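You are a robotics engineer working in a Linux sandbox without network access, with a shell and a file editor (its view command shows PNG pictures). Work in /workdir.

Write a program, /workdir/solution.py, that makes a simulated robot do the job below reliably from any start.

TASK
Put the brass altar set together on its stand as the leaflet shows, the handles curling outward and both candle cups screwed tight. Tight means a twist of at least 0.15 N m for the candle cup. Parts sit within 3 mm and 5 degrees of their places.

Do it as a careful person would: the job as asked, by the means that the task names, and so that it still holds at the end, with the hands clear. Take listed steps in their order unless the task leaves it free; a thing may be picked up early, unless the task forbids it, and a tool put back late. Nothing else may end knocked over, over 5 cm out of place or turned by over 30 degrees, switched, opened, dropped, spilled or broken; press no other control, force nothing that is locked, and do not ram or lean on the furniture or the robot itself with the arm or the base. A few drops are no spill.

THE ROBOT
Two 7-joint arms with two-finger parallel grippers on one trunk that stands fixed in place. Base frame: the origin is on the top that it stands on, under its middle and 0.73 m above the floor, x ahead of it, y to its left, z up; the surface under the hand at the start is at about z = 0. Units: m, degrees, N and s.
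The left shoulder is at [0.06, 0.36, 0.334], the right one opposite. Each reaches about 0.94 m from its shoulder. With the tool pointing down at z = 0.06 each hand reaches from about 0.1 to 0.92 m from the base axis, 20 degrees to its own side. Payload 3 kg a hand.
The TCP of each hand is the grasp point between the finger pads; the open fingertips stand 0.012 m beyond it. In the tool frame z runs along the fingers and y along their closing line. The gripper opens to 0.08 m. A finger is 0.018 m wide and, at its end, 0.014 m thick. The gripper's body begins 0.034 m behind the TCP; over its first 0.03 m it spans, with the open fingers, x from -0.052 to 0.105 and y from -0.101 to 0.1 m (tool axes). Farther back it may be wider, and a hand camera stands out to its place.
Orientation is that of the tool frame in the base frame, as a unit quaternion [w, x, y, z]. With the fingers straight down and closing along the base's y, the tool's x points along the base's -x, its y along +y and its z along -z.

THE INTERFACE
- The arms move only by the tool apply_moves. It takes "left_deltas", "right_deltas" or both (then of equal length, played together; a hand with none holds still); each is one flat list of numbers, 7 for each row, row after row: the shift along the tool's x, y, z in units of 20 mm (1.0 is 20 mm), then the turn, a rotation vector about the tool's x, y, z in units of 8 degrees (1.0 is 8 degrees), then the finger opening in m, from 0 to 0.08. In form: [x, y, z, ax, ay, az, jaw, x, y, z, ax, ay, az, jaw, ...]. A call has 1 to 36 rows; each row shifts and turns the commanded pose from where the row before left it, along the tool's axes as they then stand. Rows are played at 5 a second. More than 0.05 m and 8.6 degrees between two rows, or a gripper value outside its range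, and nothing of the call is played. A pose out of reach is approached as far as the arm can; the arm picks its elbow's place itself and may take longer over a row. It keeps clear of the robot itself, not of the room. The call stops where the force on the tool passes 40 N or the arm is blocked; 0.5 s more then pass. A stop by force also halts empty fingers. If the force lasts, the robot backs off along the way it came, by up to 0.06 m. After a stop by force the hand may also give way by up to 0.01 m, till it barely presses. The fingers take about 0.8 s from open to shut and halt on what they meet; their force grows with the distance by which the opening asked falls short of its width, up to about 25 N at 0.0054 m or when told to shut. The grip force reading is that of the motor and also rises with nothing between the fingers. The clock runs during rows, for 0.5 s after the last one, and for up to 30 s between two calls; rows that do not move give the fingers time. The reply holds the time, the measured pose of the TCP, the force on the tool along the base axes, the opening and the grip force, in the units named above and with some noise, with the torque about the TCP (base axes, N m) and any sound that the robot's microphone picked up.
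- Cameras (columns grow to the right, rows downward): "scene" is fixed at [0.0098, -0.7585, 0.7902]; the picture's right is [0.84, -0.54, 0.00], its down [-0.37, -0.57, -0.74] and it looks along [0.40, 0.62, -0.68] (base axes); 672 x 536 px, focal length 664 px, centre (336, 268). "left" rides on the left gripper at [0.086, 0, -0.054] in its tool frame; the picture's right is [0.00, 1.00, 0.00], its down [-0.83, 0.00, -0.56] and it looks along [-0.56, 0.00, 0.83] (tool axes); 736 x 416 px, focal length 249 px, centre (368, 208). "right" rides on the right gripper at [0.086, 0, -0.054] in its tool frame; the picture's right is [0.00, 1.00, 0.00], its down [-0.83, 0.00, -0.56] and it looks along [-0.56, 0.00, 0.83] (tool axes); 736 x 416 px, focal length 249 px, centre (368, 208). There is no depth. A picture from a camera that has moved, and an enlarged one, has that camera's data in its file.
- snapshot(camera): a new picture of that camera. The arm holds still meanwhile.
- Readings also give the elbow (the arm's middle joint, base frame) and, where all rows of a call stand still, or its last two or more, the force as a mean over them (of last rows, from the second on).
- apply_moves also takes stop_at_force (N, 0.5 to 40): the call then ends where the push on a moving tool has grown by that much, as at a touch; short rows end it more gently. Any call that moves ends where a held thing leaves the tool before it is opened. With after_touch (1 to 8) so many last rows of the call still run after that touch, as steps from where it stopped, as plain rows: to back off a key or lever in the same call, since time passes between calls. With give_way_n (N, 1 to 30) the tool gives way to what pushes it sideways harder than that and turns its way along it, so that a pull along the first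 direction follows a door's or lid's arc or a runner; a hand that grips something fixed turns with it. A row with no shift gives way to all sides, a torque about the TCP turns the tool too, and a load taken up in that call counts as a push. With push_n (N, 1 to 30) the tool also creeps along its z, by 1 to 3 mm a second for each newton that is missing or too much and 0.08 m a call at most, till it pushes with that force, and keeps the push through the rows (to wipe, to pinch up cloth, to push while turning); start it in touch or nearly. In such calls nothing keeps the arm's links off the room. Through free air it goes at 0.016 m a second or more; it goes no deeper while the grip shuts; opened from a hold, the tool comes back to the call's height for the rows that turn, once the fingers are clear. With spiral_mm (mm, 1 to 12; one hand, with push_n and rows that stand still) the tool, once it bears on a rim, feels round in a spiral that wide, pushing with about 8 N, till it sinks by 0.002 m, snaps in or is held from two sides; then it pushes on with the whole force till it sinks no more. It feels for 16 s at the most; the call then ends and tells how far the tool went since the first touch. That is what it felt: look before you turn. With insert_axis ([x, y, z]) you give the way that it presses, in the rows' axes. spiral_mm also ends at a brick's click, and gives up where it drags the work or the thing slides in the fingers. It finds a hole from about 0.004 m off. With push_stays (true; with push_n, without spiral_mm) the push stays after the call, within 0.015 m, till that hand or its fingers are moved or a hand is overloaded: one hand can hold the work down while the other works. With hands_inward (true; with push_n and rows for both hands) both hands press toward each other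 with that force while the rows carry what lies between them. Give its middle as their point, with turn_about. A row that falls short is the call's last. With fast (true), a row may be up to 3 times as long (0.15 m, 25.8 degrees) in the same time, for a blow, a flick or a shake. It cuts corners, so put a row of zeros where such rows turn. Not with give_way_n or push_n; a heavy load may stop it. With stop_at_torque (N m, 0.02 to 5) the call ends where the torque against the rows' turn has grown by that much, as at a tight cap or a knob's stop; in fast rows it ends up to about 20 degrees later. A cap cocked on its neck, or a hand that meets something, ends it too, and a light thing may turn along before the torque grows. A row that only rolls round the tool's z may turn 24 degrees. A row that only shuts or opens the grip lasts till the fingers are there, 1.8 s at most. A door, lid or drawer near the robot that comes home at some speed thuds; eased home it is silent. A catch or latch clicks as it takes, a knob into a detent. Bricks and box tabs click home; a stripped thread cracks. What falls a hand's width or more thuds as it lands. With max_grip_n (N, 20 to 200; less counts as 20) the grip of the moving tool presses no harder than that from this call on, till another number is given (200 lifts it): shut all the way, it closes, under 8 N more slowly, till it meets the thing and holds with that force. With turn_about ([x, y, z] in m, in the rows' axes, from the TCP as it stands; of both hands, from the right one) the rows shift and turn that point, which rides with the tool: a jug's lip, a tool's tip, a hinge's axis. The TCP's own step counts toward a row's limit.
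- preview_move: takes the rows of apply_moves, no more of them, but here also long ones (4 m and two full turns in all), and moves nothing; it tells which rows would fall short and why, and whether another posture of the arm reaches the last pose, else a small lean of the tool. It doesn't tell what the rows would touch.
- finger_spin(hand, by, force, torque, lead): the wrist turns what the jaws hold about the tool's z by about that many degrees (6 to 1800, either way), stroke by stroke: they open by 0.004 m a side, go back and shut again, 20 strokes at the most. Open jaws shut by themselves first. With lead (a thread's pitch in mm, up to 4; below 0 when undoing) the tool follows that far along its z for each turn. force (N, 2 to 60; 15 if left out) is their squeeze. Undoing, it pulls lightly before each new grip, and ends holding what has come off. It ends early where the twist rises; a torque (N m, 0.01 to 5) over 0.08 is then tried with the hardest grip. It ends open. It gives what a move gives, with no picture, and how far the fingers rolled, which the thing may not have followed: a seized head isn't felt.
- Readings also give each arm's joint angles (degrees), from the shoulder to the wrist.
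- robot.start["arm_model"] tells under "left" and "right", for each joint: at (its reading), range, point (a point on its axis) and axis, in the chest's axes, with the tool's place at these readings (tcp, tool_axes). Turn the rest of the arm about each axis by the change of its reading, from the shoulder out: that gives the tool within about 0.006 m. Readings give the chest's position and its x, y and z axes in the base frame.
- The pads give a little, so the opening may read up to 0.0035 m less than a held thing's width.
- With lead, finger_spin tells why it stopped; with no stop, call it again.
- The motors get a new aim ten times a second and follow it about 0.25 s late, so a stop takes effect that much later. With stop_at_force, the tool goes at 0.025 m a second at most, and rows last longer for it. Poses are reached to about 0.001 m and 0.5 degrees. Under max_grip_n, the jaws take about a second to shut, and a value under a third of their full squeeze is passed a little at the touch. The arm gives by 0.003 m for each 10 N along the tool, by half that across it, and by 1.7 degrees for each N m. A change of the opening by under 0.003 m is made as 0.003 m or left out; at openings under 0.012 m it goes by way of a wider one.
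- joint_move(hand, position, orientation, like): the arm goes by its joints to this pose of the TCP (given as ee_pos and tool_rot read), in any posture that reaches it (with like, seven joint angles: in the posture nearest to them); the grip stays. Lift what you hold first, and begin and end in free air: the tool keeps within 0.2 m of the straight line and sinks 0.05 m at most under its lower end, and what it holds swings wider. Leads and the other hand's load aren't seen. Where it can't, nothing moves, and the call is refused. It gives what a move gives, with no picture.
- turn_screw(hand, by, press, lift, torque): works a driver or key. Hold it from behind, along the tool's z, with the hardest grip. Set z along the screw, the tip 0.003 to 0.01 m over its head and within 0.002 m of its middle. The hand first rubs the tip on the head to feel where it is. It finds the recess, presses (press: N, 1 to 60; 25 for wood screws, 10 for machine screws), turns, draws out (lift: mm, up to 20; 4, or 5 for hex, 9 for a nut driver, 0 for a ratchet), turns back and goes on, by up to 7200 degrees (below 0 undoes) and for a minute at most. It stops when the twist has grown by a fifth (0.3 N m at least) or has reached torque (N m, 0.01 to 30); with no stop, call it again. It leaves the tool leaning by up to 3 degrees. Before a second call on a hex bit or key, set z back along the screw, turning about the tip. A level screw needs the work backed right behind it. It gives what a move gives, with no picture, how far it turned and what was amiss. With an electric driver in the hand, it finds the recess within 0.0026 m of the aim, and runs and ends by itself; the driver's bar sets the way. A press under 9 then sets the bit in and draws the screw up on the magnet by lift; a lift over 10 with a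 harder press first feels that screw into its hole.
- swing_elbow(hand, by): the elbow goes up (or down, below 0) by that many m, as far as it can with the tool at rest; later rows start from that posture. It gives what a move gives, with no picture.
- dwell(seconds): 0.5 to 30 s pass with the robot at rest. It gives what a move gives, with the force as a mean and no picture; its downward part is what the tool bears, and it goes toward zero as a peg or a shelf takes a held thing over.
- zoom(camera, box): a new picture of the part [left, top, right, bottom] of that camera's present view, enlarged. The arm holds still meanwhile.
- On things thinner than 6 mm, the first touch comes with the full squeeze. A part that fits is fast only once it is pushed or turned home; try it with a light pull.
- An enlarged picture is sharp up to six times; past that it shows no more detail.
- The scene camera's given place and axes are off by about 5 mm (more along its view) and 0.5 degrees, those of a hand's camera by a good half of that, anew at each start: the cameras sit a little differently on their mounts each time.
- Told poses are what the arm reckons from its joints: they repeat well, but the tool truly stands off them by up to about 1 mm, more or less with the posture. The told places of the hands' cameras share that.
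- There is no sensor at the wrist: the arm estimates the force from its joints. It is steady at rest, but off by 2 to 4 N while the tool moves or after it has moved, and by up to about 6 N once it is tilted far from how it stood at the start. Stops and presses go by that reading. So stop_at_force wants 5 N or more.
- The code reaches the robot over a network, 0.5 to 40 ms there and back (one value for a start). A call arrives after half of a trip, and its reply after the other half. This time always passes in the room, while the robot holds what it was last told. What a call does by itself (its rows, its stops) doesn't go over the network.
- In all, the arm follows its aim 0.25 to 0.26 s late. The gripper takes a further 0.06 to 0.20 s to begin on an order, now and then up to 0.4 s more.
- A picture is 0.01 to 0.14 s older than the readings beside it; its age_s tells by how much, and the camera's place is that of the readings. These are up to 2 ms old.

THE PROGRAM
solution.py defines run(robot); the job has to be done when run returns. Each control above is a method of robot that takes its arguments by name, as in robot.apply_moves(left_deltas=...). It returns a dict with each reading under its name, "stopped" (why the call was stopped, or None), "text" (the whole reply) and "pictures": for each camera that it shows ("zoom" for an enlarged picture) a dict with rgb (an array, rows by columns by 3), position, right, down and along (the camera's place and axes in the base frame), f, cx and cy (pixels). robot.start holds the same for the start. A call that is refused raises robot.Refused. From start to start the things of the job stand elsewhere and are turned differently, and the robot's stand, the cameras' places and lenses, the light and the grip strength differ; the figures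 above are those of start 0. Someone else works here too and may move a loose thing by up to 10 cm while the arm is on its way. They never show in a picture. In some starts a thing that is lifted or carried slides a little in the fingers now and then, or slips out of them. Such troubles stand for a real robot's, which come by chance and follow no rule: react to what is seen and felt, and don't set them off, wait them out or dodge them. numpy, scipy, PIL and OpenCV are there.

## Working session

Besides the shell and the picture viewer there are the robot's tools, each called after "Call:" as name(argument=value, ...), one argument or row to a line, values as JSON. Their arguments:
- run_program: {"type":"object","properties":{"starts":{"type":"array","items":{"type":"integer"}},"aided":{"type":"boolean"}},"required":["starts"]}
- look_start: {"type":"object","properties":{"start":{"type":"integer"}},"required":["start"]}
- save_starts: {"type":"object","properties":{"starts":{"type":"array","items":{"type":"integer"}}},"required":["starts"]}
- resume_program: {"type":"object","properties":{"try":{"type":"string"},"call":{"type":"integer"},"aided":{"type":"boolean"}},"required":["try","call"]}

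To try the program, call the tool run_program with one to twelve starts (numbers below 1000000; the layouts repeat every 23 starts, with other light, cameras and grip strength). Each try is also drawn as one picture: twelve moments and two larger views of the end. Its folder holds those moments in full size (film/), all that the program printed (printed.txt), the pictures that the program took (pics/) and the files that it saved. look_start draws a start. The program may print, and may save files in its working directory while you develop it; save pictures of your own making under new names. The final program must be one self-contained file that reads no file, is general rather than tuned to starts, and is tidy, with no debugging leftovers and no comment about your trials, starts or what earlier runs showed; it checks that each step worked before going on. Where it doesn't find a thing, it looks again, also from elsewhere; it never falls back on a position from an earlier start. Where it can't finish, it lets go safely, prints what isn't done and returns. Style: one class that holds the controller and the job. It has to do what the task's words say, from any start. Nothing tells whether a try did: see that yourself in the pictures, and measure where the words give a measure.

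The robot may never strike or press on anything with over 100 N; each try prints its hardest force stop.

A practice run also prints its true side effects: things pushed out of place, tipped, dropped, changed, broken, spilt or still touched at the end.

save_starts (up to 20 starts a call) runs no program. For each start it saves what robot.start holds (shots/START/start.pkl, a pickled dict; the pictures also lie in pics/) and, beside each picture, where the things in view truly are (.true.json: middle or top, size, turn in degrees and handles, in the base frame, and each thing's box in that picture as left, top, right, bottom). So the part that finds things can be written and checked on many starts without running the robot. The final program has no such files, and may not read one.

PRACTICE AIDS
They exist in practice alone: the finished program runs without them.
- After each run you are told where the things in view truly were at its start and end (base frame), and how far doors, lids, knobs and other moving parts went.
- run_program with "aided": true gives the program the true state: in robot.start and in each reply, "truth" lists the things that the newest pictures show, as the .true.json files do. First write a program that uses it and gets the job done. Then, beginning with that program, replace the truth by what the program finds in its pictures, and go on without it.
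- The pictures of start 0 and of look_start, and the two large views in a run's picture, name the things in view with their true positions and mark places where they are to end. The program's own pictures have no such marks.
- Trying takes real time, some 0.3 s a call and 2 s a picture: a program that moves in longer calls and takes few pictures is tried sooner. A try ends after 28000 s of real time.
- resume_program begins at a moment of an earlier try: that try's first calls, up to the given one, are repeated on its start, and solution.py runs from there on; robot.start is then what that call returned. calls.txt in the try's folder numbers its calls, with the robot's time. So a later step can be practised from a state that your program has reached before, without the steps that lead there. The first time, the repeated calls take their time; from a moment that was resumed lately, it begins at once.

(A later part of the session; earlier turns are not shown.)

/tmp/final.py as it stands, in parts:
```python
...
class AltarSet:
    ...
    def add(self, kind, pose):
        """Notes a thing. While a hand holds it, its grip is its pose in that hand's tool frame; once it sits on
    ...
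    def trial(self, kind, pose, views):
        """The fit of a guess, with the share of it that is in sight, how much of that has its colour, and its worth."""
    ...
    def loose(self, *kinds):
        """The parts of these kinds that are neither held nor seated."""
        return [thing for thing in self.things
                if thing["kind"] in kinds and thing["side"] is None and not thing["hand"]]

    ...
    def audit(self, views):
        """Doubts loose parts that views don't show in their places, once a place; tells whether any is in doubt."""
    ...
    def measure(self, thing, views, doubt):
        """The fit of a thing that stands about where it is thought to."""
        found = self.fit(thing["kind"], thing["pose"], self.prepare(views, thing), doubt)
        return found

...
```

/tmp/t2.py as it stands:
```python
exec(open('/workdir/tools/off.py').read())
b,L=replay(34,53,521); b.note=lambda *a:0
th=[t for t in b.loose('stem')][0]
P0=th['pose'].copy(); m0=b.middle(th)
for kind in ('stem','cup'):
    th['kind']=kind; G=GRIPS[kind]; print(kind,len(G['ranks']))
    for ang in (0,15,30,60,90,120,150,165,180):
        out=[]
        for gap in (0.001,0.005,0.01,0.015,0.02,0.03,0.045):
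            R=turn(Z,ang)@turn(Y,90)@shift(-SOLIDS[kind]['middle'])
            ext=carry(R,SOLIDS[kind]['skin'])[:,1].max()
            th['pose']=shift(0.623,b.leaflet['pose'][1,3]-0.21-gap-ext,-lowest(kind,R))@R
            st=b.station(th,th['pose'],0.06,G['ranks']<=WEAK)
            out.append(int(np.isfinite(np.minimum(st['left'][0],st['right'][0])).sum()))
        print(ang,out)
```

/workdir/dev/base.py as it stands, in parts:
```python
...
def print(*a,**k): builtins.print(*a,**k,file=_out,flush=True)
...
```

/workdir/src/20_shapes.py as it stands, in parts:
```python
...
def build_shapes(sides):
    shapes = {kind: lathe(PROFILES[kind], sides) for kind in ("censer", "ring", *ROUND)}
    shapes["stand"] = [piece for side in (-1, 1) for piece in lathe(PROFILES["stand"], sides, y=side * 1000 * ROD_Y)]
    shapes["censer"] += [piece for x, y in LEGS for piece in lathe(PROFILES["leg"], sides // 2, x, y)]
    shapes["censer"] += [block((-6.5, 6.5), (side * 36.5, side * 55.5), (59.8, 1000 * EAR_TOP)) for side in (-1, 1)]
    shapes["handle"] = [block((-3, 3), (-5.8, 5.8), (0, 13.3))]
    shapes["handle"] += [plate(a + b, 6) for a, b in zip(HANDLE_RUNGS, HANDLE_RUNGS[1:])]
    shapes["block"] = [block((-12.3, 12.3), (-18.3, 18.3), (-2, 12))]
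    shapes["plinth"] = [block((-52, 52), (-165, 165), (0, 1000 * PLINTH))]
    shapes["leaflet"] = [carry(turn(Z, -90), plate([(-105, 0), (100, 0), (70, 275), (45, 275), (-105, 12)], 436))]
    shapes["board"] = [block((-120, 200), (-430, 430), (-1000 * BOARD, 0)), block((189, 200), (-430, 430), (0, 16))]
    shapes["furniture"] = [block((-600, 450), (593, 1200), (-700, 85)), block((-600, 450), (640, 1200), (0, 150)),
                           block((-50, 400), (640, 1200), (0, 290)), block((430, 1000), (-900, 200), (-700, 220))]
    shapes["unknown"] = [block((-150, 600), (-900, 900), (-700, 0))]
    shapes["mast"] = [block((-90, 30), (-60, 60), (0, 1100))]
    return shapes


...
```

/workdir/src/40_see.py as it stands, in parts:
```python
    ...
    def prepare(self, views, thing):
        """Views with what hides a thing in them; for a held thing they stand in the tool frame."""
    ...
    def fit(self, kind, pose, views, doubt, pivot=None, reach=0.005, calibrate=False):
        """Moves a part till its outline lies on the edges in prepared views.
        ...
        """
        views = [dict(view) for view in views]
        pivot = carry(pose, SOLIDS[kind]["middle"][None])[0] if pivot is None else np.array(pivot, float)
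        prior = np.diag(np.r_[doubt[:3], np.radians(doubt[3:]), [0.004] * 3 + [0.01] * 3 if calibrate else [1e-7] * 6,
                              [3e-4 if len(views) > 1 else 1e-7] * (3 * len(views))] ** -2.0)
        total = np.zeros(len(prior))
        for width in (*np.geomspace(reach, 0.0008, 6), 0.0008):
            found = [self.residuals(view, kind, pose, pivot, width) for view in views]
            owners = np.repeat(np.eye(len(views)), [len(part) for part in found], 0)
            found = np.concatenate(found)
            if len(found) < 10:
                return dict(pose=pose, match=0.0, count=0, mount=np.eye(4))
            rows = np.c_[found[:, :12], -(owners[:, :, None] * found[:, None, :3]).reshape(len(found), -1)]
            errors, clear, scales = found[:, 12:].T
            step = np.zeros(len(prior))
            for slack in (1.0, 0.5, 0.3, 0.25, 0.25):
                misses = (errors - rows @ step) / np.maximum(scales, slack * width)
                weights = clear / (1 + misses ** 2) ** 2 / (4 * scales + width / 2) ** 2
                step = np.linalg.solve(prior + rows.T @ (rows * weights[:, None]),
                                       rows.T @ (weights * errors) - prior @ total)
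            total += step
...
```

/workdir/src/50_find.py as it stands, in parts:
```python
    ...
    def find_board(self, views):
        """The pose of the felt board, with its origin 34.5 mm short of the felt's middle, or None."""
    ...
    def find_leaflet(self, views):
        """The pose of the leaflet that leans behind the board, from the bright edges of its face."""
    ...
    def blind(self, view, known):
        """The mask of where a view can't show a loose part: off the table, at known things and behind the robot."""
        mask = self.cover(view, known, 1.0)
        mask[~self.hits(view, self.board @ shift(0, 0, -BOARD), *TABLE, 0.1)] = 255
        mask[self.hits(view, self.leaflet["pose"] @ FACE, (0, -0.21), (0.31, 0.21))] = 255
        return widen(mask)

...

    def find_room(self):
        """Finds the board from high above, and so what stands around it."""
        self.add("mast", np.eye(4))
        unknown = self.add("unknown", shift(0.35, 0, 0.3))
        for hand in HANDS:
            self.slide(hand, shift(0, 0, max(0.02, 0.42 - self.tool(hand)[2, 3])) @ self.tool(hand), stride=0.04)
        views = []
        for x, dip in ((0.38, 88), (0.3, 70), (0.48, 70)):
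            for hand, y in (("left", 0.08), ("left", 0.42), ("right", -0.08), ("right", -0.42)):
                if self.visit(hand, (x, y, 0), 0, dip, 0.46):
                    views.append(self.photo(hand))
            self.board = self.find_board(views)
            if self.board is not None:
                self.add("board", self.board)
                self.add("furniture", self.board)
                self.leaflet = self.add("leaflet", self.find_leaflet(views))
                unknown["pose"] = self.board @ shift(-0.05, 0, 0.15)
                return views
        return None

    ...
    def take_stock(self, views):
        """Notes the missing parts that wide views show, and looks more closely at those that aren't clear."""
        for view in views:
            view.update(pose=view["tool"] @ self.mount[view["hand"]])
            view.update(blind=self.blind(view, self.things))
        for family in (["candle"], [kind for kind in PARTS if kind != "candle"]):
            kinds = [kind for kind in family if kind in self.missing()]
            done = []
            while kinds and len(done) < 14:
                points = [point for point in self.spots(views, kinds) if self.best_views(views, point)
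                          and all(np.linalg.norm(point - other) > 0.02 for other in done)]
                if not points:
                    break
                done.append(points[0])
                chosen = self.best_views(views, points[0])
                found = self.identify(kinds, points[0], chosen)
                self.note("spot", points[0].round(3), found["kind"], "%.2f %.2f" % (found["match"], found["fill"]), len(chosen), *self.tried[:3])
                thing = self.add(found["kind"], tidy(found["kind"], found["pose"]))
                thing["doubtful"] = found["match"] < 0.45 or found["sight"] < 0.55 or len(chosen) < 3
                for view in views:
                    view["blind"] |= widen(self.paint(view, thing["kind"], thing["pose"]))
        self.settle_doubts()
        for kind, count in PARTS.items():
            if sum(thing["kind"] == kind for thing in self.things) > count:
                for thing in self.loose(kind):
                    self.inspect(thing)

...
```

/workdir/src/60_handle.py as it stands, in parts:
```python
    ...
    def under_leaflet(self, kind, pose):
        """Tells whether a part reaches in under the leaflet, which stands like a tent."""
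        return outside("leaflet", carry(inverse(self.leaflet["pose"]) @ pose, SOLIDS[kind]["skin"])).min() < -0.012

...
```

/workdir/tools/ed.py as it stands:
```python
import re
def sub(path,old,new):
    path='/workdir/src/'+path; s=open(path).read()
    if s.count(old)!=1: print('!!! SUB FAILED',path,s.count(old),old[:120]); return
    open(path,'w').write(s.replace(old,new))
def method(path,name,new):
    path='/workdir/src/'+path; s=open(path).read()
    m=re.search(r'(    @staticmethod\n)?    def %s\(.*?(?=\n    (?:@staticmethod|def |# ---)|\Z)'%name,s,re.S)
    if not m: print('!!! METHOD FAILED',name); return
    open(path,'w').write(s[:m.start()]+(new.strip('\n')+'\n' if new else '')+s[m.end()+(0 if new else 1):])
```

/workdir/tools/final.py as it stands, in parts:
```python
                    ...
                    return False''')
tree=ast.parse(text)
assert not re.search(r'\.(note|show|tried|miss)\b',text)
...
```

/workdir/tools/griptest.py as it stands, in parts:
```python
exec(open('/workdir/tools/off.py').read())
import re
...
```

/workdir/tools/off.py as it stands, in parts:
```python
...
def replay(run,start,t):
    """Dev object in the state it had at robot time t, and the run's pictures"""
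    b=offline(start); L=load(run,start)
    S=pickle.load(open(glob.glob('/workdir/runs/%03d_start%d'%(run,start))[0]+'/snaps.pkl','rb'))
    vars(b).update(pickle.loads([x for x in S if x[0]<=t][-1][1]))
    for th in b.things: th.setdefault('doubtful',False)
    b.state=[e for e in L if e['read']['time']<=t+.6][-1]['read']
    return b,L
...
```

```bash
cd /workdir && cat > /tmp/e1.py <<'E'
exec(open('/workdir/tools/ed.py').read())
sub('20_shapes.py','(-105, 12)], 436))]','(-105, 12)], 428))]')
sub('60_handle.py','SOLIDS[kind]["skin"])).min() < -0.012','SOLIDS[kind]["skin"])).min() < -0.008')
sub('50_find.py','''            self.board = self.find_board(views)
            if self.board is not None:
                self.add("board", self.board)
                self.add("furniture", self.board)
                self.leaflet = self.add("leaflet", self.find_leaflet(views))
                unknown''','''            if self.place_room(views):
                unknown''')
sub('50_find.py','''    def find_room(self):''','''    def place_room(self, views):
        """Notes the board, the furniture and the leaflet as views show them; tells whether they show the board."""
        board = self.find_board(views)
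        if board is None:
            return False
        self.things = [thing for thing in self.things if thing["kind"] not in ("board", "furniture", "leaflet")]
        self.board = self.add("board", board)["pose"]
        self.add("furniture", board)
        self.leaflet = self.add("leaflet", self.find_leaflet(views))
        return True

    def find_room(self):''')
sub('50_find.py','''            view.update(pose=view["tool"] @ self.mount[view["hand"]])
            view.update(blind=self.blind(view, self.things))
''','''            view["pose"] = view["tool"] @ self.mount[view["hand"]]
        self.place_room(views)
        for view in views:
            view["blind"] = self.blind(view, self.things)
''')
E
python3 /tmp/e1.py && python3 tools/final.py /tmp/final.py && sed -i 's/replay(34,53,521)/replay(36,76,450)/; s/^P0=/b.leaflet["pose"][1,3]=0.09\nP0=/' /tmp/t2.py && python3 /tmp/t2.py; f(){ sed -E 's/ +/ /g; s/q \[[^]]*\]//' | cut -c1-130; }; grep -h -B3 -A2 "lowered" runs/036_start73/out.txt runs/036_start89/out.txt | f; grep -h -B1 "refused" runs/036_start85/out.txt | f
```

```text
1793 lines
stem 1640
0 [2, 2, 6, 8, 12, 20, 26]
15 [0, 2, 6, 8, 12, 20, 32]
30 [0, 1, 2, 3, 6, 12, 29]
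60 [22, 26, 31, 34, 39, 47, 61]
90 [17, 26, 33, 33, 33, 40, 49]
120 [6, 8, 13, 14, 20, 28, 37]
150 [0, 0, 4, 6, 8, 14, 22]
165 [2, 2, 2, 2, 6, 8, 14]
180 [0, 2, 2, 2, 4, 8, 14]
cup 2808
0 [0, 0, 2, 6, 8, 14, 24]
15 [0, 0, 2, 6, 10, 16, 24]
30 [0, 0, 0, 0, 0, 0, 13]
60 [1, 3, 6, 10, 12, 22, 40]
90 [3, 3, 5, 9, 15, 18, 38]
120 [0, 0, 0, 1, 3, 8, 20]
150 [0, 0, 0, 2, 4, 8, 16]
165 [0, 0, 0, 0, 2, 4, 10]
180 [0, 0, 0, 0, 0, 4, 10]
[318 706] carry 0.1
[320 709] in hand lid 0.71 21 foot [-20.056 0.387 -1.65 ] [ -0.242 -25.039 -0.163] w 0.0179
[320 709] carry 0.0
[330 722] lowered right [ 0.489 -0.262 0.084] F [2.0, 0.2, -1.5] w 0.0179  stopped in row 32 (right hand): the force on the tool c
[341 735] inspect lid [ 0.482 -0.274 0.04 ] 3 lid 0.90 0.89 [ 0.485 -0.269 0.012] lean 0.5 lid0 2610/0.90/1.00 lid0 2608/0.90/1.00
[351 748] inspect lid [ 0.485 -0.269 0.04 ] 3 lid 0.79 0.89 [ 0.485 -0.269 0.011] lean 1.8 lid2 2633/0.79/1.00 lid2 2631/0.79/1.00
--
[485 884] measure pan 1.00 244 [ 0.114 0.25 -0.078] 0.1
[490 887] at grip None [ 0.665 0.04 -0.254]
[494 892] lifted left [0.237 0.34 0.088] F [1.2, -2.0, 0.1] w 0.0038  stopped in row 7 (left hand): the held thing left the tool; 
[496 895] lowered left [0.236 0.34 0.043] F [0.6, -1.3, 0.3] w 0.0  stopped in row 11 (left hand): the force on the tool changed b
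[496 895] LOST pan
[496 895] measure pan 0.00 0 [0. 0. 0.] 0.0
[633 1024] carry 0.7
[636 1028] travel refused: it found no way there; nothing moved
[636 1028] travel refused: it found no way there; nothing moved
[636 1029] travel refused: it found no way there; nothing moved
[636 1029] travel refused: it found no way there; nothing moved
[636 1029] carry 2.6
[636 1030] travel refused: it found no way there; nothing moved
```

```bash
cd /workdir && f(){ sed -E 's/ +/ /g' | cut -c1-150; }; awk '$1>="[600" && $1<="[720" && length($1)==4' runs/036_start85/out.txt | f | head -32; for r in 034_start46 034_start52 034_start54 034_start65 034_start68 036_start73; do grep -h -B1 -A1 "refused" runs/$r/out.txt | f | cut -c1-70 | tr '\n' '|'; echo; done
```

```text
[611 1001] inspect cup [0.373 0.432 0.027] 3 cup 0.97 0.93 [0.39 0.437 0.026] lean 91.5 cup92 1164/0.97/1.00 cup92 1165/0.96/1.00 cup92 1165/0.96/1.00
[611 1005] plan cup 2 1 3.7 3.7
[623 1013] approach cup left 75 open 0.0465 cost 3.3
[624 1014] measure cup 0.66 164 [-0.153 -0.35 -0.108] 0.1
[630 1018] at grip None [0.09 0.709 0.063]
[633 1023] lifted left [0.364 0.427 0.089] F [-1.5, 0.6, -1.3] w 0.0266 q [ 75 13 -65 162 117 3 -82] 
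[633 1024] in hand cup 1.00 89 foot [1.238 0.547 6.457] [ 0.056 12.338 0.305] w 0.0266
[633 1024] carry 0.7
[636 1028] travel refused: it found no way there; nothing moved
[636 1028] travel refused: it found no way there; nothing moved
[636 1029] travel refused: it found no way there; nothing moved
[636 1029] travel refused: it found no way there; nothing moved
[636 1029] carry 2.6
[636 1030] travel refused: it found no way there; nothing moved
[643 1041] in hand cup 1.00 89 foot [-0.023 0.173 0.045] [ 0.001 -0.003 0.005] w 0.0266
[647 1045] set down [-0.213 -0.619 0.21 ] left [0.448 0.458 0.042] F [-1.4, 3.2, 1.8] w 0.0266 q [-35 23 2 153 116 60 4] stopped in row 2 (left hand):
[661 1058] inspect cup [0.451 0.455 0.03 ] 3 cup 0.67 0.83 [0.445 0.458 0.013] lean 0.4 cup0 885/0.67/1.00 cup5 870/0.64/1.00 cup178 572/0.35/1.00
[661 1061] plan cup 2 1 0.5 0.5
[670 1066] approach cup left -30 open 0.0465 cost 0.0
[671 1067] measure cup 0.68 168 [0.156 0.018 0.105] 0.0
[676 1072] at grip None [-0.249 0.155 0.224]
[680 1077] lifted left [0.447 0.459 0.102] F [-0.6, 0.7, -1.5] w 0.0268 q [ -16 15 2 135 0 60 -179] 
[680 1078] in hand cup 1.00 110 foot [-0.573 0.307 0.076] [-0.032 -0.023 0.02 ] w 0.0268
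[680 1078] carry 0.2
[684 1085] in hand cup 0.95 81 foot [-0.28 -0.003 0.192] [ 0.005 -0.019 -0.001] w 0.0268
[684 1085] measure stand 0.97 65 [-0.215 -0.867 -0.059] 0.0
[688 1093] pressed [-0.2 0.6 -0.4] miss [ 0.3 0.1 -0.3] left [0.337 0.216 0.179] F [-1.1, -0.8, 1.0] w 0.0268 q [ 29 -7 -1 150 -2 68 -181] stopped in 
[691 1097] measure cup 0.59 101 [ 0.698 0.112 -0.599] 0.1
[704 1108] measure cup 0.89 150 [ 0.243 0.682 -0.304] 0.1
[704 1109] askew? 0.86 148 [ 0.677 0.368 -0.365] lean 1.2 fill 0.92
[704 1109] seat cup 1 [ 0.227 0.71 -0.304] lean 0.1
[716 1117] approach cup right 0 open 0.0465 cost 0.0
[491 829] ======= stem 1|[509 843] travel refused: it found no way there; nothing moved|[520 854] inspect stem [0.296 0.489 0.015] 3 stem 0.99 0.92 [0.292 0.4|
[441 805] ======= pan 1|[460 820] travel refused: it found no way there; nothing moved|[468 827] inspect pan [0.322 0.37 0.021] 3 pan 0.94 0.96 [0.321 0.37 0|
[411 770] ======= lid 0|[423 780] travel refused: it found no way there; nothing moved|[428 786] inspect lid [ 0.187 -0.109 0.039] 3 lid 0.88 0.89 [ 0.188 -0|
[354 692] ======= lid 0|[367 704] travel refused: it found no way there; nothing moved|[377 714] inspect lid [ 0.209 -0.132 0.04 ] 3 lid 0.89 0.88 [ 0.207 -0|
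[460 828] ======= pan 1|[482 847] travel refused: it found no way there; nothing moved|[492 855] inspect pan [0.32 0.368 0.021] 3 pan 0.93 0.96 [0.32 0.369 0|
[512 914] ======= pan 1|[532 926] travel refused: it found no way there; nothing moved|[539 932] inspect pan [0.325 0.382 0.021] 3 pan 0.93 0.97 [0.325 0.382|
```

```bash
cd /workdir && cat > /tmp/e1.py <<'E'
exec(open('/workdir/tools/ed.py').read())
sub('40_see.py','''            owners = np.repeat(np.eye(len(views)), [len(part) for part in found], 0)
            found = np.concatenate(found)
            if len(found) < 10:
                return dict(pose=pose, match=0.0, count=0, mount=np.eye(4))
''','''            counts = [len(part) for part in found]
            if sum(counts) < 10:
                return dict(pose=pose, match=0.0, count=0, mount=np.eye(4))
            found, owners = np.concatenate(found), np.repeat(np.eye(len(views)), counts, 0)
''')
E
python3 /tmp/e1.py && python3 - <<'E'
p='/workdir/tools/final.py'; t=open(p).read()
t=t.replace("tree=ast.parse(text)","""a='''        found = self.fit(thing["kind"], thing["pose"], self.prepare(views, thing), doubt)
        return found'''
assert a in text
text=text.replace(a,'''        return self.fit(thing["kind"], thing["pose"], self.prepare(views, thing), doubt)''')
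tree=ast.parse(text)""")
open(p,'w').write(t)
E
python3 tools/final.py && cat > /tmp/t4.py <<'E'
exec(open('/workdir/tools/off.py').read())
b,L=replay(36,76,450); b.note=lambda *a:0
th=b.loose('stem')[0]; b.tried=[]
print(b.measure(th,[],(.002,)*3+(1,)*3)['match'], b.trial('stem',th['pose'],[])['worth'], b.place_room([]), b.audit([]))
E
python3 /tmp/t4.py; grep -n "#" solution.py | grep -v -- "-----" | cut -c1-140; grep -n "print\|open(\|import" solution.py; sed -n '/    def put_on/,/    def check_seat/p' solution.py | head -40
```

```text
1793 lines
0.0 2.467584597067628e-10 False False
16:# A pose is a 4 x 4 matrix. Lengths are in m and angles in degrees.
106:# A shape is a list of convex pieces, each given by its corner points. A part's z runs up from its foot.
234:# Where each part goes: what it sits on, its height there, how deep it engages, and the parts to aim by.
248:# The ways to hold each part: the point between the pads (mm) with the part's slant there, the width (mm), how far
249:# toward the fingertips that point lies (mm), the hand's headings about the part, its tilts from it, and a cost. Those
250:# that cost SPARE or more serve where no other does, and those that cost WEAK only to slide a part.
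2:from itertools import product
4:import cv2
5:import numpy as np
6:from scipy import ndimage
7:from scipy.spatial import ConvexHull
8:from scipy.spatial.transform import Rotation
1780:            print("A move was refused:", refusal)
1787:        print("Not done: " + ", ".join(names) if names else "The altar set is assembled.")
    def put_on(self, thing, side, way_up):
        """Sets a held part on its seat and lets go; tells whether it did."""
        hand, kind = thing["hand"], thing["kind"]
        rise, looked = SEATS[kind][2] + 0.025, False
        for _ in range(5):
            seat = self.seat(kind, side)
            goal, opening = self.carry_to(thing, seat @ way_up, rise, kind in ROUND)
            if goal is None:
                return False
            points = self.skin(self.seated(SEATS[kind][3][0], side))
            points = points[np.linalg.norm((points - seat[:3, 3])[:, :2], axis=1) < (0.1 if side else 0.2)]
            view = self.photo(hand, np.r_[self.skin(thing), points])
            if not self.measure_grip(thing, view):
                continue
            if not self.take_aim(kind, side, [view]) and not looked:
                views = self.close_views(seat[:3, 3], 0.15 if kind == "censer" else 0.06, (30, 30, 45), [hand])
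                looked = bool(views) and self.take_aim(kind, side, views)
                if not looked:
                    self.relocate_stand()
                continue
            goal = self.seat(kind, side) @ inverse(seat) @ goal
            if self.push_home(thing, goal):
                self.let_go(thing, opening)
                return True
            above = (goal @ inverse(thing["grip"]) - self.tool(hand))[2, 3] + rise
            self.slide(hand, shift(0, 0, above) @ self.tool(hand), stride=0.01)
            if not self.holds(hand):
                return False
            if self.over_felt(thing):
                self.measure_grip(thing, self.photo(hand, self.skin(thing)))
            looked = False
        return False

    def check_seat(self, thing, side, felt=True):
```

```bash
cd /workdir && cp solution.py final_v1.py
```

```text
(no output)
```

Call:
run_program(
  starts=[100,101,102,103,104,105,106,107,108,109,110,111],
)

```text
start 100: the program ran to its end; ended at 1221 s after 810 calls; force stops 0; side effects: none; picture: runs/037_start100/film.png
truly, at the start (base frame, m): brass censer middle [0.369, 0.686, 0.042], turned 140.0 degrees; censer handle middle [0.4, 0.226, 0.049], turned 90.0 degrees; censer handle middle [0.4, 0.063, 0.049], turned -90.0 degrees; censer lid middle [0.188, -0.108, 0.04], turned 156.0 degrees; candlestick stem middle [0.188, 0.461, 0.045], turned 78.0 degrees; drip pan middle [0.222, 0.376, 0.021], turned -89.0 degrees; red candle middle [0.4, 0.305, 0.05], turned -90.0 degrees; candlestick stem middle [0.317, -0.157, 0.045], turned -141.0 degrees; drip pan middle [0.455, -0.226, 0.022], turned 54.0 degrees; red candle middle [0.4, -0.015, 0.05], turned -90.0 degrees; candle cup middle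 [0.415, 0.521, 0.026], turned -85.0 degrees; candle cup middle [0.365, -0.256, 0.026], turned 18.0 degrees; altar set leaflet middle [0.593, 0.115, 0.133], turned -90.0 degrees; kumquat middle [0.26, 0.83, 0.105], turned -93.0 degrees; felt board middle [0.325, 0.145, 0.014], turned -90.0 degrees; rosewood stand middle [0.285, 0.145, 0.085], turned -90.0 degrees
truly, at the end (base frame, m): brass censer middle [0.284, 0.144, 0.081], turned -90.0 degrees; censer handle middle [0.284, 0.197, 0.13], turned 90.0 degrees; censer handle middle [0.284, 0.092, 0.13], turned -90.0 degrees; censer lid middle [0.284, 0.144, 0.152], turned 143.0 degrees; candlestick stem middle [0.284, 0.267, 0.097], turned 40.0 degrees; drip pan middle [0.284, 0.267, 0.139], turned -89.0 degrees; red candle middle [0.285, 0.267, 0.201], turned -105.0 degrees; candlestick stem middle [0.284, 0.023, 0.097], turned -171.0 degrees; drip pan middle [0.285, 0.022, 0.139], turned 16.0 degrees; red candle middle [0.284, 0.023, 0.201], turned -83.0 degrees; candle cup middle [0.284, 0.267, 0.164], turned -10.0 degrees; candle cup middle [0.284, 0.023, 0.164], turned -93.0 degrees; herb spinner crank middle [0.453, 0.885, 0.248], turned to -0.0 degrees (shut 0.0, open 360.0)
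truly, parts that move: spinner basket turns from 0 (shut) to 360 (open) degrees: -0 at the start, -0 to -0 on the way, -0 at the end; herb spinner crank turns from 0 (shut) to 360 (open) degrees: -0 at the start, -0 to -0 on the way, -0 at the end
The altar set is assembled.

start 101: the program ran to its end; ended at 1061 s after 695 calls; force stops 0; side effects: none; picture: runs/037_start101/film.png
truly, at the start (base frame, m): brass censer middle [0.473, 0.27, 0.064], turned -90.0 degrees; censer handle middle [0.45, 0.077, 0.049], turned 90.0 degrees; censer handle middle [0.45, -0.087, 0.049], turned -90.0 degrees; censer lid middle [0.353, -0.391, 0.04], turned -97.0 degrees; candlestick stem middle [0.33, 0.215, 0.045], turned -90.0 degrees; red candle middle [0.45, 0.155, 0.05], turned -90.0 degrees; candlestick stem middle [0.357, -0.298, 0.045], turned -30.0 degrees; drip pan middle [0.476, -0.231, 0.021], turned 171.0 degrees; red candle middle [0.45, -0.165, 0.05], turned -90.0 degrees; candle cup middle [0.419, 0.386, 0.026], turned 58.0 degrees; candle cup middle [0.44, -0.384, 0.026], turned -124.0 degrees; altar set leaflet middle [0.64, -0.005, 0.133], turned -90.0 degrees; felt board middle [0.375, -0.005, 0.014], turned -90.0 degrees; rosewood stand middle [0.335, -0.005, 0.085], turned -90.0 degrees
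truly, at the end (base frame, m): brass censer middle [0.335, -0.005, 0.081], turned -90.0 degrees; censer handle middle [0.335, 0.047, 0.13], turned 90.0 degrees; censer handle middle [0.335, -0.057, 0.13], turned -90.0 degrees; censer lid middle [0.335, -0.005, 0.152], turned -33.0 degrees; candlestick stem middle [0.335, 0.117, 0.097], turned -114.0 degrees; drip pan middle [0.335, 0.118, 0.139], turned -81.0 degrees; red candle middle [0.334, 0.117, 0.201], turned -105.0 degrees; candlestick stem middle [0.334, -0.127, 0.097], turned -52.0 degrees; drip pan middle [0.335, -0.127, 0.139], turned 172.0 degrees; red candle middle [0.335, -0.127, 0.201], turned -90.0 degrees; candle cup middle [0.335, 0.117, 0.164], turned -4.0 degrees; candle cup middle [0.334, -0.127, 0.164], turned 29.0 degrees
truly, parts that move: herb spinner crank turns from 0 (shut) to 360 (open) degrees: -0 at the start, -0 to -0 on the way, -0 at the end
The altar set is assembled.

start 102: the program ran to its end; ended at 1129 s after 752 calls; force stops 0; side effects: none; picture: runs/037_start102/film.png
truly, at the start (base frame, m): brass censer middle [0.478, 0.315, 0.064], turned 92.0 degrees; censer handle middle [0.45, 0.076, 0.049], turned 90.0 degrees; censer handle middle [0.45, -0.087, 0.049], turned -90.0 degrees; censer lid middle [0.316, -0.428, 0.04], turned 14.0 degrees; candlestick stem middle [0.271, 0.195, 0.045], turned 155.0 degrees; drip pan middle [0.327, 0.378, 0.021], turned -2.0 degrees; red candle middle [0.45, 0.155, 0.05], turned -90.0 degrees; candlestick stem middle [0.51, -0.298, 0.045], turned -142.0 degrees; drip pan middle [0.411, -0.334, 0.021], turned -78.0 degrees; red candle middle [0.45, -0.165, 0.05], turned -90.0 degrees; candle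 cup middle [0.366, 0.261, 0.026], turned 3.0 degrees; candle cup middle [0.413, -0.237, 0.026], turned -111.0 degrees; altar set leaflet middle [0.64, -0.005, 0.133], turned -90.0 degrees; felt board middle [0.375, -0.005, 0.014], turned -90.0 degrees; rosewood stand middle [0.335, -0.005, 0.085], turned -90.0 degrees
truly, at the end (base frame, m): brass censer middle [0.334, -0.004, 0.081], turned -90.0 degrees; censer handle middle [0.334, 0.048, 0.13], turned 90.0 degrees; censer handle middle [0.334, -0.057, 0.13], turned -90.0 degrees; censer lid middle [0.333, -0.004, 0.152], turned 74.0 degrees; candlestick stem middle [0.334, 0.116, 0.097], turned 38.0 degrees; drip pan middle [0.334, 0.117, 0.139], turned 59.0 degrees; red candle middle [0.334, 0.117, 0.201], turned -105.0 degrees; candlestick stem middle [0.334, -0.126, 0.097], turned -145.0 degrees; drip pan middle [0.333, -0.127, 0.139], turned -45.0 degrees; red candle middle [0.334, -0.127, 0.201], turned -89.0 degrees; candle cup middle [0.335, 0.117, 0.164], turned 35.0 degrees; candle cup middle [0.334, -0.127, 0.164], turned -43.0 degrees
truly, parts that move: herb spinner crank turns from 0 (shut) to 360 (open) degrees: -0 at the start, -0 to -0 on the way, -0 at the end
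The altar set is assembled.

start 103: the program ran to its end; ended at 1018 s after 661 calls; force stops 2, the hardest at 40 N; side effects: none; picture: runs/037_start103/film.png
truly, at the start (base frame, m): brass censer middle [0.393, 0.342, 0.064], turned -153.0 degrees; censer handle middle [0.45, 0.176, 0.049], turned 90.0 degrees; censer handle middle [0.45, 0.013, 0.049], turned -90.0 degrees; candlestick stem middle [0.248, 0.279, 0.045], turned 154.0 degrees; drip pan middle [0.314, 0.535, 0.017], turned 51.0 degrees; red candle middle [0.45, 0.255, 0.05], turned -90.0 degrees; candlestick stem middle [0.397, -0.156, 0.045], turned 30.0 degrees; drip pan middle [0.467, -0.228, 0.021], turned 180.0 degrees; red candle middle [0.45, -0.065, 0.05], turned -90.0 degrees; candle cup middle [0.477, 0.47, 0.026], turned 63.0 degrees; candle cup middle [0.462, -0.132, 0.026], turned -142.0 degrees; altar set leaflet middle [0.64, 0.095, 0.133], turned -90.0 degrees; felt board middle [0.375, 0.095, 0.014], turned -90.0 degrees; rosewood stand middle [0.335, 0.095, 0.085], turned -90.0 degrees
truly, at the end (base frame, m): brass censer middle [0.336, 0.094, 0.081], turned -90.0 degrees; censer handle middle [0.336, 0.147, 0.13], turned 90.0 degrees; censer handle middle [0.335, 0.042, 0.13], turned -90.0 degrees; censer lid middle [0.335, 0.095, 0.152], turned 80.0 degrees; candlestick stem middle [0.335, 0.217, 0.097], turned 173.0 degrees; drip pan middle [0.335, 0.218, 0.139], turned 101.0 degrees; red candle middle [0.335, 0.217, 0.201], turned -75.0 degrees; candlestick stem middle [0.336, -0.027, 0.097], turned 23.0 degrees; drip pan middle [0.335, -0.026, 0.139], turned -180.0 degrees; red candle middle [0.336, -0.027, 0.201], turned -75.0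 degrees; candle cup middle [0.335, 0.217, 0.164], turned 47.0 degrees; candle cup middle [0.336, -0.027, 0.164], turned -1.0 degrees
The altar set is assembled.

start 104: the program ran to its end; ended at 1434 s after 968 calls; force stops 1, the hardest at 40 N; side effects: none; picture: runs/037_start104/film.png
truly, at the start (base frame, m): brass censer middle [0.618, 0.387, 0.042], turned -112.0 degrees; censer handle middle [0.45, 0.227, 0.049], turned 90.0 degrees; censer handle middle [0.45, 0.063, 0.049], turned -90.0 degrees; censer lid middle [0.246, -0.125, 0.04], turned 119.0 degrees; candlestick stem middle [0.33, 0.365, 0.045], turned -90.0 degrees; drip pan middle [0.271, 0.477, 0.021], turned -40.0 degrees; red candle middle [0.45, 0.305, 0.05], turned -90.0 degrees; candlestick stem middle [0.473, -0.253, 0.045], turned 174.0 degrees; drip pan middle [0.359, -0.159, 0.021], turned -110.0 degrees; red candle middle [0.45, -0.015, 0.05], turned -90.0 degrees; candle cup middle [0.44, 0.537, 0.026], turned 179.0 degrees; candle cup middle [0.38, -0.282, 0.026], turned -8.0 degrees; altar set leaflet middle [0.637, 0.14, 0.133], turned -89.0 degrees; felt board middle [0.375, 0.145, 0.014], turned -90.0 degrees; rosewood stand middle [0.335, 0.145, 0.085], turned -90.0 degrees
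truly, at the end (base frame, m): brass censer middle [0.334, 0.145, 0.081], turned -90.0 degrees; censer handle middle [0.334, 0.197, 0.13], turned 90.0 degrees; censer handle middle [0.334, 0.092, 0.13], turned -90.0 degrees; censer lid middle [0.333, 0.145, 0.152], turned 135.0 degrees; candlestick stem middle [0.334, 0.267, 0.097], turned -105.0 degrees; drip pan middle [0.334, 0.267, 0.139], turned -41.0 degrees; red candle middle [0.334, 0.267, 0.201], turned -59.0 degrees; candlestick stem middle [0.334, 0.023, 0.097], turned 172.0 degrees; drip pan middle [0.334, 0.023, 0.139], turned -97.0 degrees; red candle middle [0.335, 0.023, 0.201], turned -90.0 degrees; candle cup middle [0.334, 0.267, 0.164], turned -6.0 degrees; candle cup middle [0.334, 0.023, 0.164], turned -77.0 degrees
The altar set is assembled.

start 105: the program ran to its end; ended at 1250 s after 876 calls; force stops 0; side effects: none; picture: runs/037_start105/film.png
truly, at the start (base frame, m): brass censer middle [0.373, 0.369, 0.064], turned 143.0 degrees; censer handle middle [0.45, 0.076, 0.049], turned 90.0 degrees; censer handle middle [0.45, -0.087, 0.049], turned -90.0 degrees; censer lid middle [0.317, -0.382, 0.04], turned 97.0 degrees; candlestick stem middle [0.347, 0.252, 0.045], turned 38.0 degrees; drip pan middle [0.245, 0.271, 0.021], turned 51.0 degrees; red candle middle [0.45, 0.155, 0.05], turned -90.0 degrees; candlestick stem middle [0.471, -0.312, 0.045], turned 48.0 degrees; drip pan middle [0.393, -0.326, 0.021], turned -7.0 degrees; red candle middle [0.45, -0.165, 0.05], turned -90.0 degrees; candle cup middle [0.486, 0.418, 0.026], turned -135.0 degrees; candle cup middle [0.39, -0.492, 0.014], turned 93.0 degrees; altar set leaflet middle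 [0.64, -0.005, 0.133], turned -90.0 degrees; rosewood stand middle [0.335, -0.005, 0.085], turned -90.0 degrees; felt board middle [0.375, -0.005, 0.014], turned -90.0 degrees
truly, at the end (base frame, m): brass censer middle [0.335, -0.004, 0.081], turned -90.0 degrees; censer handle middle [0.335, 0.048, 0.13], turned 90.0 degrees; censer handle middle [0.334, -0.057, 0.13], turned -91.0 degrees; censer lid middle [0.335, -0.004, 0.152], turned 158.0 degrees; candlestick stem middle [0.335, 0.118, 0.097], turned 23.0 degrees; drip pan middle [0.335, 0.117, 0.139], turned 6.0 degrees; red candle middle [0.45, 0.155, 0.05], turned -90.0 degrees; candlestick stem middle [0.335, -0.127, 0.097], turned 48.0 degrees; drip pan middle [0.334, -0.127, 0.139], turned 13.0 degrees; red candle middle [0.45, -0.165, 0.05], turned -90.0 degrees; candle cup middle [0.334, 0.117, 0.164], turned 10.0 degrees; candle cup middle [0.348, -0.118, 0.165], turned 102.0 degrees
truly, parts that move: herb spinner crank turns from 0 (shut) to 360 (open) degrees: -0 at the start, -0 to -0 on the way, -0 at the end
Not done: right cup, left candle, right candle

start 106: the program ran to its end; ended at 1086 s after 705 calls; force stops 1, the hardest at 40 N; side effects: none; picture: runs/037_start106/film.png
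truly, at the start (base frame, m): brass censer middle [0.441, 0.401, 0.064], turned 89.0 degrees; censer handle middle [0.45, 0.176, 0.049], turned 90.0 degrees; censer handle middle [0.45, 0.013, 0.049], turned -90.0 degrees; candlestick stem middle [0.287, 0.509, 0.045], turned -131.0 degrees; drip pan middle [0.312, 0.345, 0.021], turned 71.0 degrees; red candle middle [0.45, 0.255, 0.05], turned -90.0 degrees; candlestick stem middle [0.462, -0.14, 0.045], turned 134.0 degrees; drip pan middle [0.36, -0.135, 0.021], turned 115.0 degrees; red candle middle [0.45, -0.065, 0.05], turned -90.0 degrees; candle cup middle [0.365, 0.549, 0.014], turned 111.0 degrees; altar set leaflet middle [0.641, 0.128, 0.133], turned -90.0 degrees; felt board middle [0.375, 0.095, 0.014], turned -90.0 degrees; rosewood stand middle [0.335, 0.095, 0.085], turned -90.0 degrees
truly, at the end (base frame, m): brass censer middle [0.335, 0.094, 0.081], turned -90.0 degrees; censer handle middle [0.336, 0.147, 0.13], turned 90.0 degrees; censer handle middle [0.335, 0.042, 0.13], turned -90.0 degrees; censer lid middle [0.334, 0.094, 0.152], turned 21.0 degrees; candlestick stem middle [0.334, 0.217, 0.097], turned -131.0 degrees; drip pan middle [0.335, 0.217, 0.139], turned 86.0 degrees; red candle middle [0.335, 0.216, 0.201], turned -75.0 degrees; candlestick stem middle [0.335, -0.028, 0.097], turned 134.0 degrees; drip pan middle [0.334, -0.027, 0.139], turned 115.0 degrees; red candle middle [0.336, -0.027, 0.201], turned -75.0 degrees; candle cup middle [0.335, 0.217, 0.164], turned 14.0 degrees; candle cup middle [0.335, -0.027, 0.164], turned 7.0 degrees
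truly, parts that move: spinner basket turns from 0 (shut) to 360 (open) degrees: -0 at the start, -0 to -0 on the way, -0 at the end; herb spinner crank turns from 0 (shut) to 360 (open) degrees: -0 at the start, -0 to -0 on the way, -0 at the end
The altar set is assembled.

start 107: the program ran to its end; ended at 1198 s after 784 calls; force stops 1, the hardest at 40 N; side effects: none; picture: runs/037_start107/film.png
truly, at the start (base frame, m): brass censer middle [0.485, 0.385, 0.064], turned 70.0 degrees; censer handle middle [0.45, 0.127, 0.049], turned 90.0 degrees; censer handle middle [0.45, -0.037, 0.049], turned -90.0 degrees; censer lid middle [0.31, -0.402, 0.034], turned 139.0 degrees; candlestick stem middle [0.254, 0.399, 0.045], turned 32.0 degrees; drip pan middle [0.266, 0.333, 0.021], turned -84.0 degrees; red candle middle [0.45, 0.205, 0.05], turned -90.0 degrees; candlestick stem middle [0.359, -0.226, 0.045], turned -38.0 degrees; drip pan middle [0.447, -0.349, 0.021], turned -2.0 degrees; red candle middle [0.45, -0.115, 0.05], turned -90.0 degrees; candle cup middle [0.37, 0.434, 0.026], turned 171.0 degrees; candle cup middle [0.379, -0.284, 0.026], turned -114.0 degrees; altar set leaflet middle [0.642, 0.028, 0.133], turned -90.0 degrees; felt board middle [0.375, 0.045, 0.014], turned -90.0 degrees; rosewood stand middle [0.335, 0.045, 0.085], turned -90.0 degrees
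truly, at the end (base frame, m): brass censer middle [0.334, 0.044, 0.081], turned -90.0 degrees; censer handle middle [0.334, 0.097, 0.13], turned 90.0 degrees; censer handle middle [0.334, -0.008, 0.13], turned -91.0 degrees; censer lid middle [0.333, 0.044, 0.152], turned -136.0 degrees; candlestick stem middle [0.334, 0.167, 0.097], turned -16.0 degrees; drip pan middle [0.335, 0.167, 0.139], turned -54.0 degrees; red candle middle [0.335, 0.167, 0.201], turned -105.0 degrees; candlestick stem middle [0.335, -0.077, 0.097], turned -37.0 degrees; drip pan middle [0.335, -0.077, 0.139], turned 43.0 degrees; red candle middle [0.334, -0.077, 0.201], turned -105.0 degrees; candle cup middle [0.335, 0.167, 0.164], turned -32.0 degrees; candle cup middle [0.335, -0.077, 0.164], turned -19.0 degrees
truly, parts that move: herb spinner crank turns from 0 (shut) to 360 (open) degrees: -0 at the start, -0 to -0 on the way, -0 at the end
The altar set is assembled.

start 108: the program ran to its end; ended at 1035 s after 672 calls; force stops 0; side effects: none; picture: runs/037_start108/film.png
truly, at the start (base frame, m): brass censer middle [0.479, 0.442, 0.064], turned 64.0 degrees; censer handle middle [0.45, 0.176, 0.049], turned 90.0 degrees; censer handle middle [0.45, 0.013, 0.049], turned -90.0 degrees; censer lid middle [0.298, -0.138, 0.04], turned -49.0 degrees; candlestick stem middle [0.274, 0.487, 0.045], turned 153.0 degrees; drip pan middle [0.256, 0.335, 0.021], turned 124.0 degrees; red candle middle [0.45, 0.255, 0.05], turned -90.0 degrees; candlestick stem middle [0.453, -0.141, 0.045], turned -169.0 degrees; drip pan middle [0.497, -0.245, 0.021], turned -81.0 degrees; red candle middle [0.45, -0.065, 0.05], turned -90.0 degrees; candle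 cup middle [0.372, 0.433, 0.026], turned 23.0 degrees; candle cup middle [0.368, -0.175, 0.026], turned 174.0 degrees; altar set leaflet middle [0.64, 0.095, 0.133], turned -90.0 degrees; felt board middle [0.375, 0.095, 0.014], turned -90.0 degrees; rosewood stand middle [0.335, 0.095, 0.085], turned -90.0 degrees
truly, at the end (base frame, m): brass censer middle [0.335, 0.095, 0.081], turned -90.0 degrees; censer handle middle [0.334, 0.147, 0.13], turned 90.0 degrees; censer handle middle [0.335, 0.042, 0.13], turned -90.0 degrees; censer lid middle [0.334, 0.094, 0.152], turned -34.0 degrees; candlestick stem middle [0.335, 0.216, 0.097], turned 130.0 degrees; drip pan middle [0.335, 0.218, 0.139], turned 124.0 degrees; red candle middle [0.335, 0.217, 0.201], turned -75.0 degrees; candlestick stem middle [0.335, -0.027, 0.097], turned -169.0 degrees; drip pan middle [0.335, -0.027, 0.139], turned -66.0 degrees; red candle middle [0.335, -0.026, 0.201], turned -75.0 degrees; candle cup middle [0.335, 0.217, 0.164], turned 31.0 degrees; candle cup middle [0.335, -0.027, 0.164], turned -14.0 degrees
The altar set is assembled.

start 109: the program ran to its end; ended at 1203 s after 807 calls; force stops 0; side effects: none; picture: runs/037_start109/film.png
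truly, at the start (base frame, m): brass censer middle [0.448, 0.423, 0.064], turned 4.0 degrees; censer handle middle [0.45, 0.227, 0.049], turned 90.0 degrees; censer handle middle [0.45, 0.063, 0.049], turned -90.0 degrees; censer lid middle [0.286, -0.113, 0.04], turned -96.0 degrees; candlestick stem middle [0.317, 0.456, 0.045], turned -67.0 degrees; drip pan middle [0.262, 0.377, 0.021], turned 106.0 degrees; red candle middle [0.45, 0.305, 0.05], turned -90.0 degrees; candlestick stem middle [0.499, -0.213, 0.045], turned 81.0 degrees; drip pan middle [0.409, -0.203, 0.021], turned -26.0 degrees; red candle middle [0.45, -0.015, 0.05], turned -90.0 degrees; candle cup middle [0.327, 0.617, 0.014], turned -47.0 degrees; altar set leaflet middle [0.64, 0.145, 0.133], turned -90.0 degrees; rosewood stand middle [0.335, 0.145, 0.085], turned -90.0 degrees; felt board middle [0.375, 0.145, 0.014], turned -90.0 degrees
truly, at the end (base frame, m): brass censer middle [0.334, 0.146, 0.081], turned -90.0 degrees; censer handle middle [0.335, 0.198, 0.13], turned 90.0 degrees; censer handle middle [0.334, 0.093, 0.13], turned -90.0 degrees; censer lid middle [0.334, 0.146, 0.152], turned -80.0 degrees; candlestick stem middle [0.336, 0.267, 0.097], turned -74.0 degrees; drip pan middle [0.336, 0.267, 0.139], turned 75.0 degrees; red candle middle [0.336, 0.267, 0.201], turned -67.0 degrees; candlestick stem middle [0.335, 0.023, 0.097], turned 97.0 degrees; drip pan middle [0.334, 0.023, 0.139], turned -45.0 degrees; red candle middle [0.335, 0.023, 0.201], turned -89.0 degrees; candle cup middle [0.335, 0.267, 0.164], turned 177.0 degrees; candle cup middle [0.335, 0.023, 0.164], turned -98.0 degrees; kumquat middle [0.31, 0.83, 0.105], turned -93.0 degrees
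The altar set is assembled.

start 110: the program ran to its end; ended at 1198 s after 771 calls; force stops 0; side effects: none; picture: runs/037_start110/film.png
truly, at the start (base frame, m): brass censer middle [0.485, 0.356, 0.064], turned -8.0 degrees; censer handle middle [0.45, 0.077, 0.049], turned 90.0 degrees; censer handle middle [0.45, -0.086, 0.049], turned -90.0 degrees; censer lid middle [0.327, -0.376, 0.04], turned -55.0 degrees; candlestick stem middle [0.245, -0.077, 0.045], turned 136.0 degrees; drip pan middle [0.262, 0.291, 0.021], turned -98.0 degrees; red candle middle [0.45, 0.155, 0.05], turned -90.0 degrees; candlestick stem middle [0.437, -0.278, 0.045], turned -93.0 degrees; drip pan middle [0.506, -0.29, 0.022], turned 88.0 degrees; red candle middle [0.45, -0.165, 0.05], turned -90.0 degrees; candle cup middle [0.405, 0.235, 0.026], turned -65.0 degrees; candle cup middle [0.497, -0.402, 0.026], turned -16.0 degrees; altar set leaflet middle [0.64, -0.005, 0.133], turned -90.0 degrees; felt board middle [0.375, -0.005, 0.014], turned -90.0 degrees; rosewood stand middle [0.335, -0.005, 0.085], turned -90.0 degrees
truly, at the end (base frame, m): brass censer middle [0.335, -0.006, 0.081], turned -90.0 degrees; censer handle middle [0.336, 0.047, 0.13], turned 90.0 degrees; censer handle middle [0.335, -0.058, 0.13], turned -90.0 degrees; censer lid middle [0.334, -0.006, 0.152], turned 6.0 degrees; candlestick stem middle [0.335, 0.117, 0.097], turned -15.0 degrees; drip pan middle [0.336, 0.117, 0.139], turned -143.0 degrees; red candle middle [0.336, 0.117, 0.201], turned -105.0 degrees; candlestick stem middle [0.335, -0.126, 0.097], turned -83.0 degrees; drip pan middle [0.335, -0.127, 0.139], turned 56.0 degrees; red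 candle middle [0.334, -0.126, 0.201], turned -90.0 degrees; candle cup middle [0.336, 0.117, 0.164], turned 16.0 degrees; candle cup middle [0.334, -0.127, 0.164], turned -86.0 degrees
truly, parts that move: herb spinner crank turns from 0 (shut) to 360 (open) degrees: -0 at the start, -0 to -0 on the way, -0 at the end
The altar set is assembled.

start 111: the program ran to its end; ended at 1017 s after 669 calls; force stops 0; side effects: none; picture: runs/037_start111/film.png
truly, at the start (base frame, m): brass censer middle [0.615, 0.397, 0.042], turned 75.0 degrees; censer handle middle [0.4, 0.177, 0.049], turned 90.0 degrees; censer handle middle [0.4, 0.013, 0.049], turned -90.0 degrees; candlestick stem middle [0.221, 0.407, 0.045], turned -74.0 degrees; drip pan middle [0.213, 0.476, 0.021], turned 5.0 degrees; red candle middle [0.4, 0.255, 0.05], turned -90.0 degrees; candlestick stem middle [0.458, -0.285, 0.045], turned 36.0 degrees; drip pan middle [0.414, -0.214, 0.021], turned 85.0 degrees; red candle middle [0.4, -0.065, 0.05], turned -90.0 degrees; candle cup middle [0.375, 0.562, 0.014], turned 38.0 degrees; candle cup middle [0.394, -0.317, 0.026], turned 76.0 degrees; altar set leaflet middle [0.59, 0.095, 0.133], turned -90.0 degrees; felt board middle [0.325, 0.095, 0.014], turned -90.0 degrees; rosewood stand middle [0.285, 0.095, 0.085], turned -90.0 degrees
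truly, at the end (base frame, m): brass censer middle [0.285, 0.095, 0.081], turned -90.0 degrees; censer handle middle [0.285, 0.147, 0.13], turned 90.0 degrees; censer handle middle [0.285, 0.042, 0.13], turned -91.0 degrees; censer lid middle [0.285, 0.095, 0.152], turned 129.0 degrees; candlestick stem middle [0.285, 0.216, 0.097], turned -60.0 degrees; drip pan middle [0.286, 0.216, 0.139], turned 4.0 degrees; red candle middle [0.285, 0.217, 0.201], turned -143.0 degrees; candlestick stem middle [0.285, -0.027, 0.097], turned 51.0 degrees; drip pan middle [0.284, -0.027, 0.139], turned 100.0 degrees; red candle middle [0.284, -0.027, 0.201], turned -83.0 degrees; candle cup middle [0.285, 0.217, 0.164], turned 162.0 degrees; candle cup middle [0.284, -0.027, 0.164], turned -32.0 degrees
The altar set is assembled.
```

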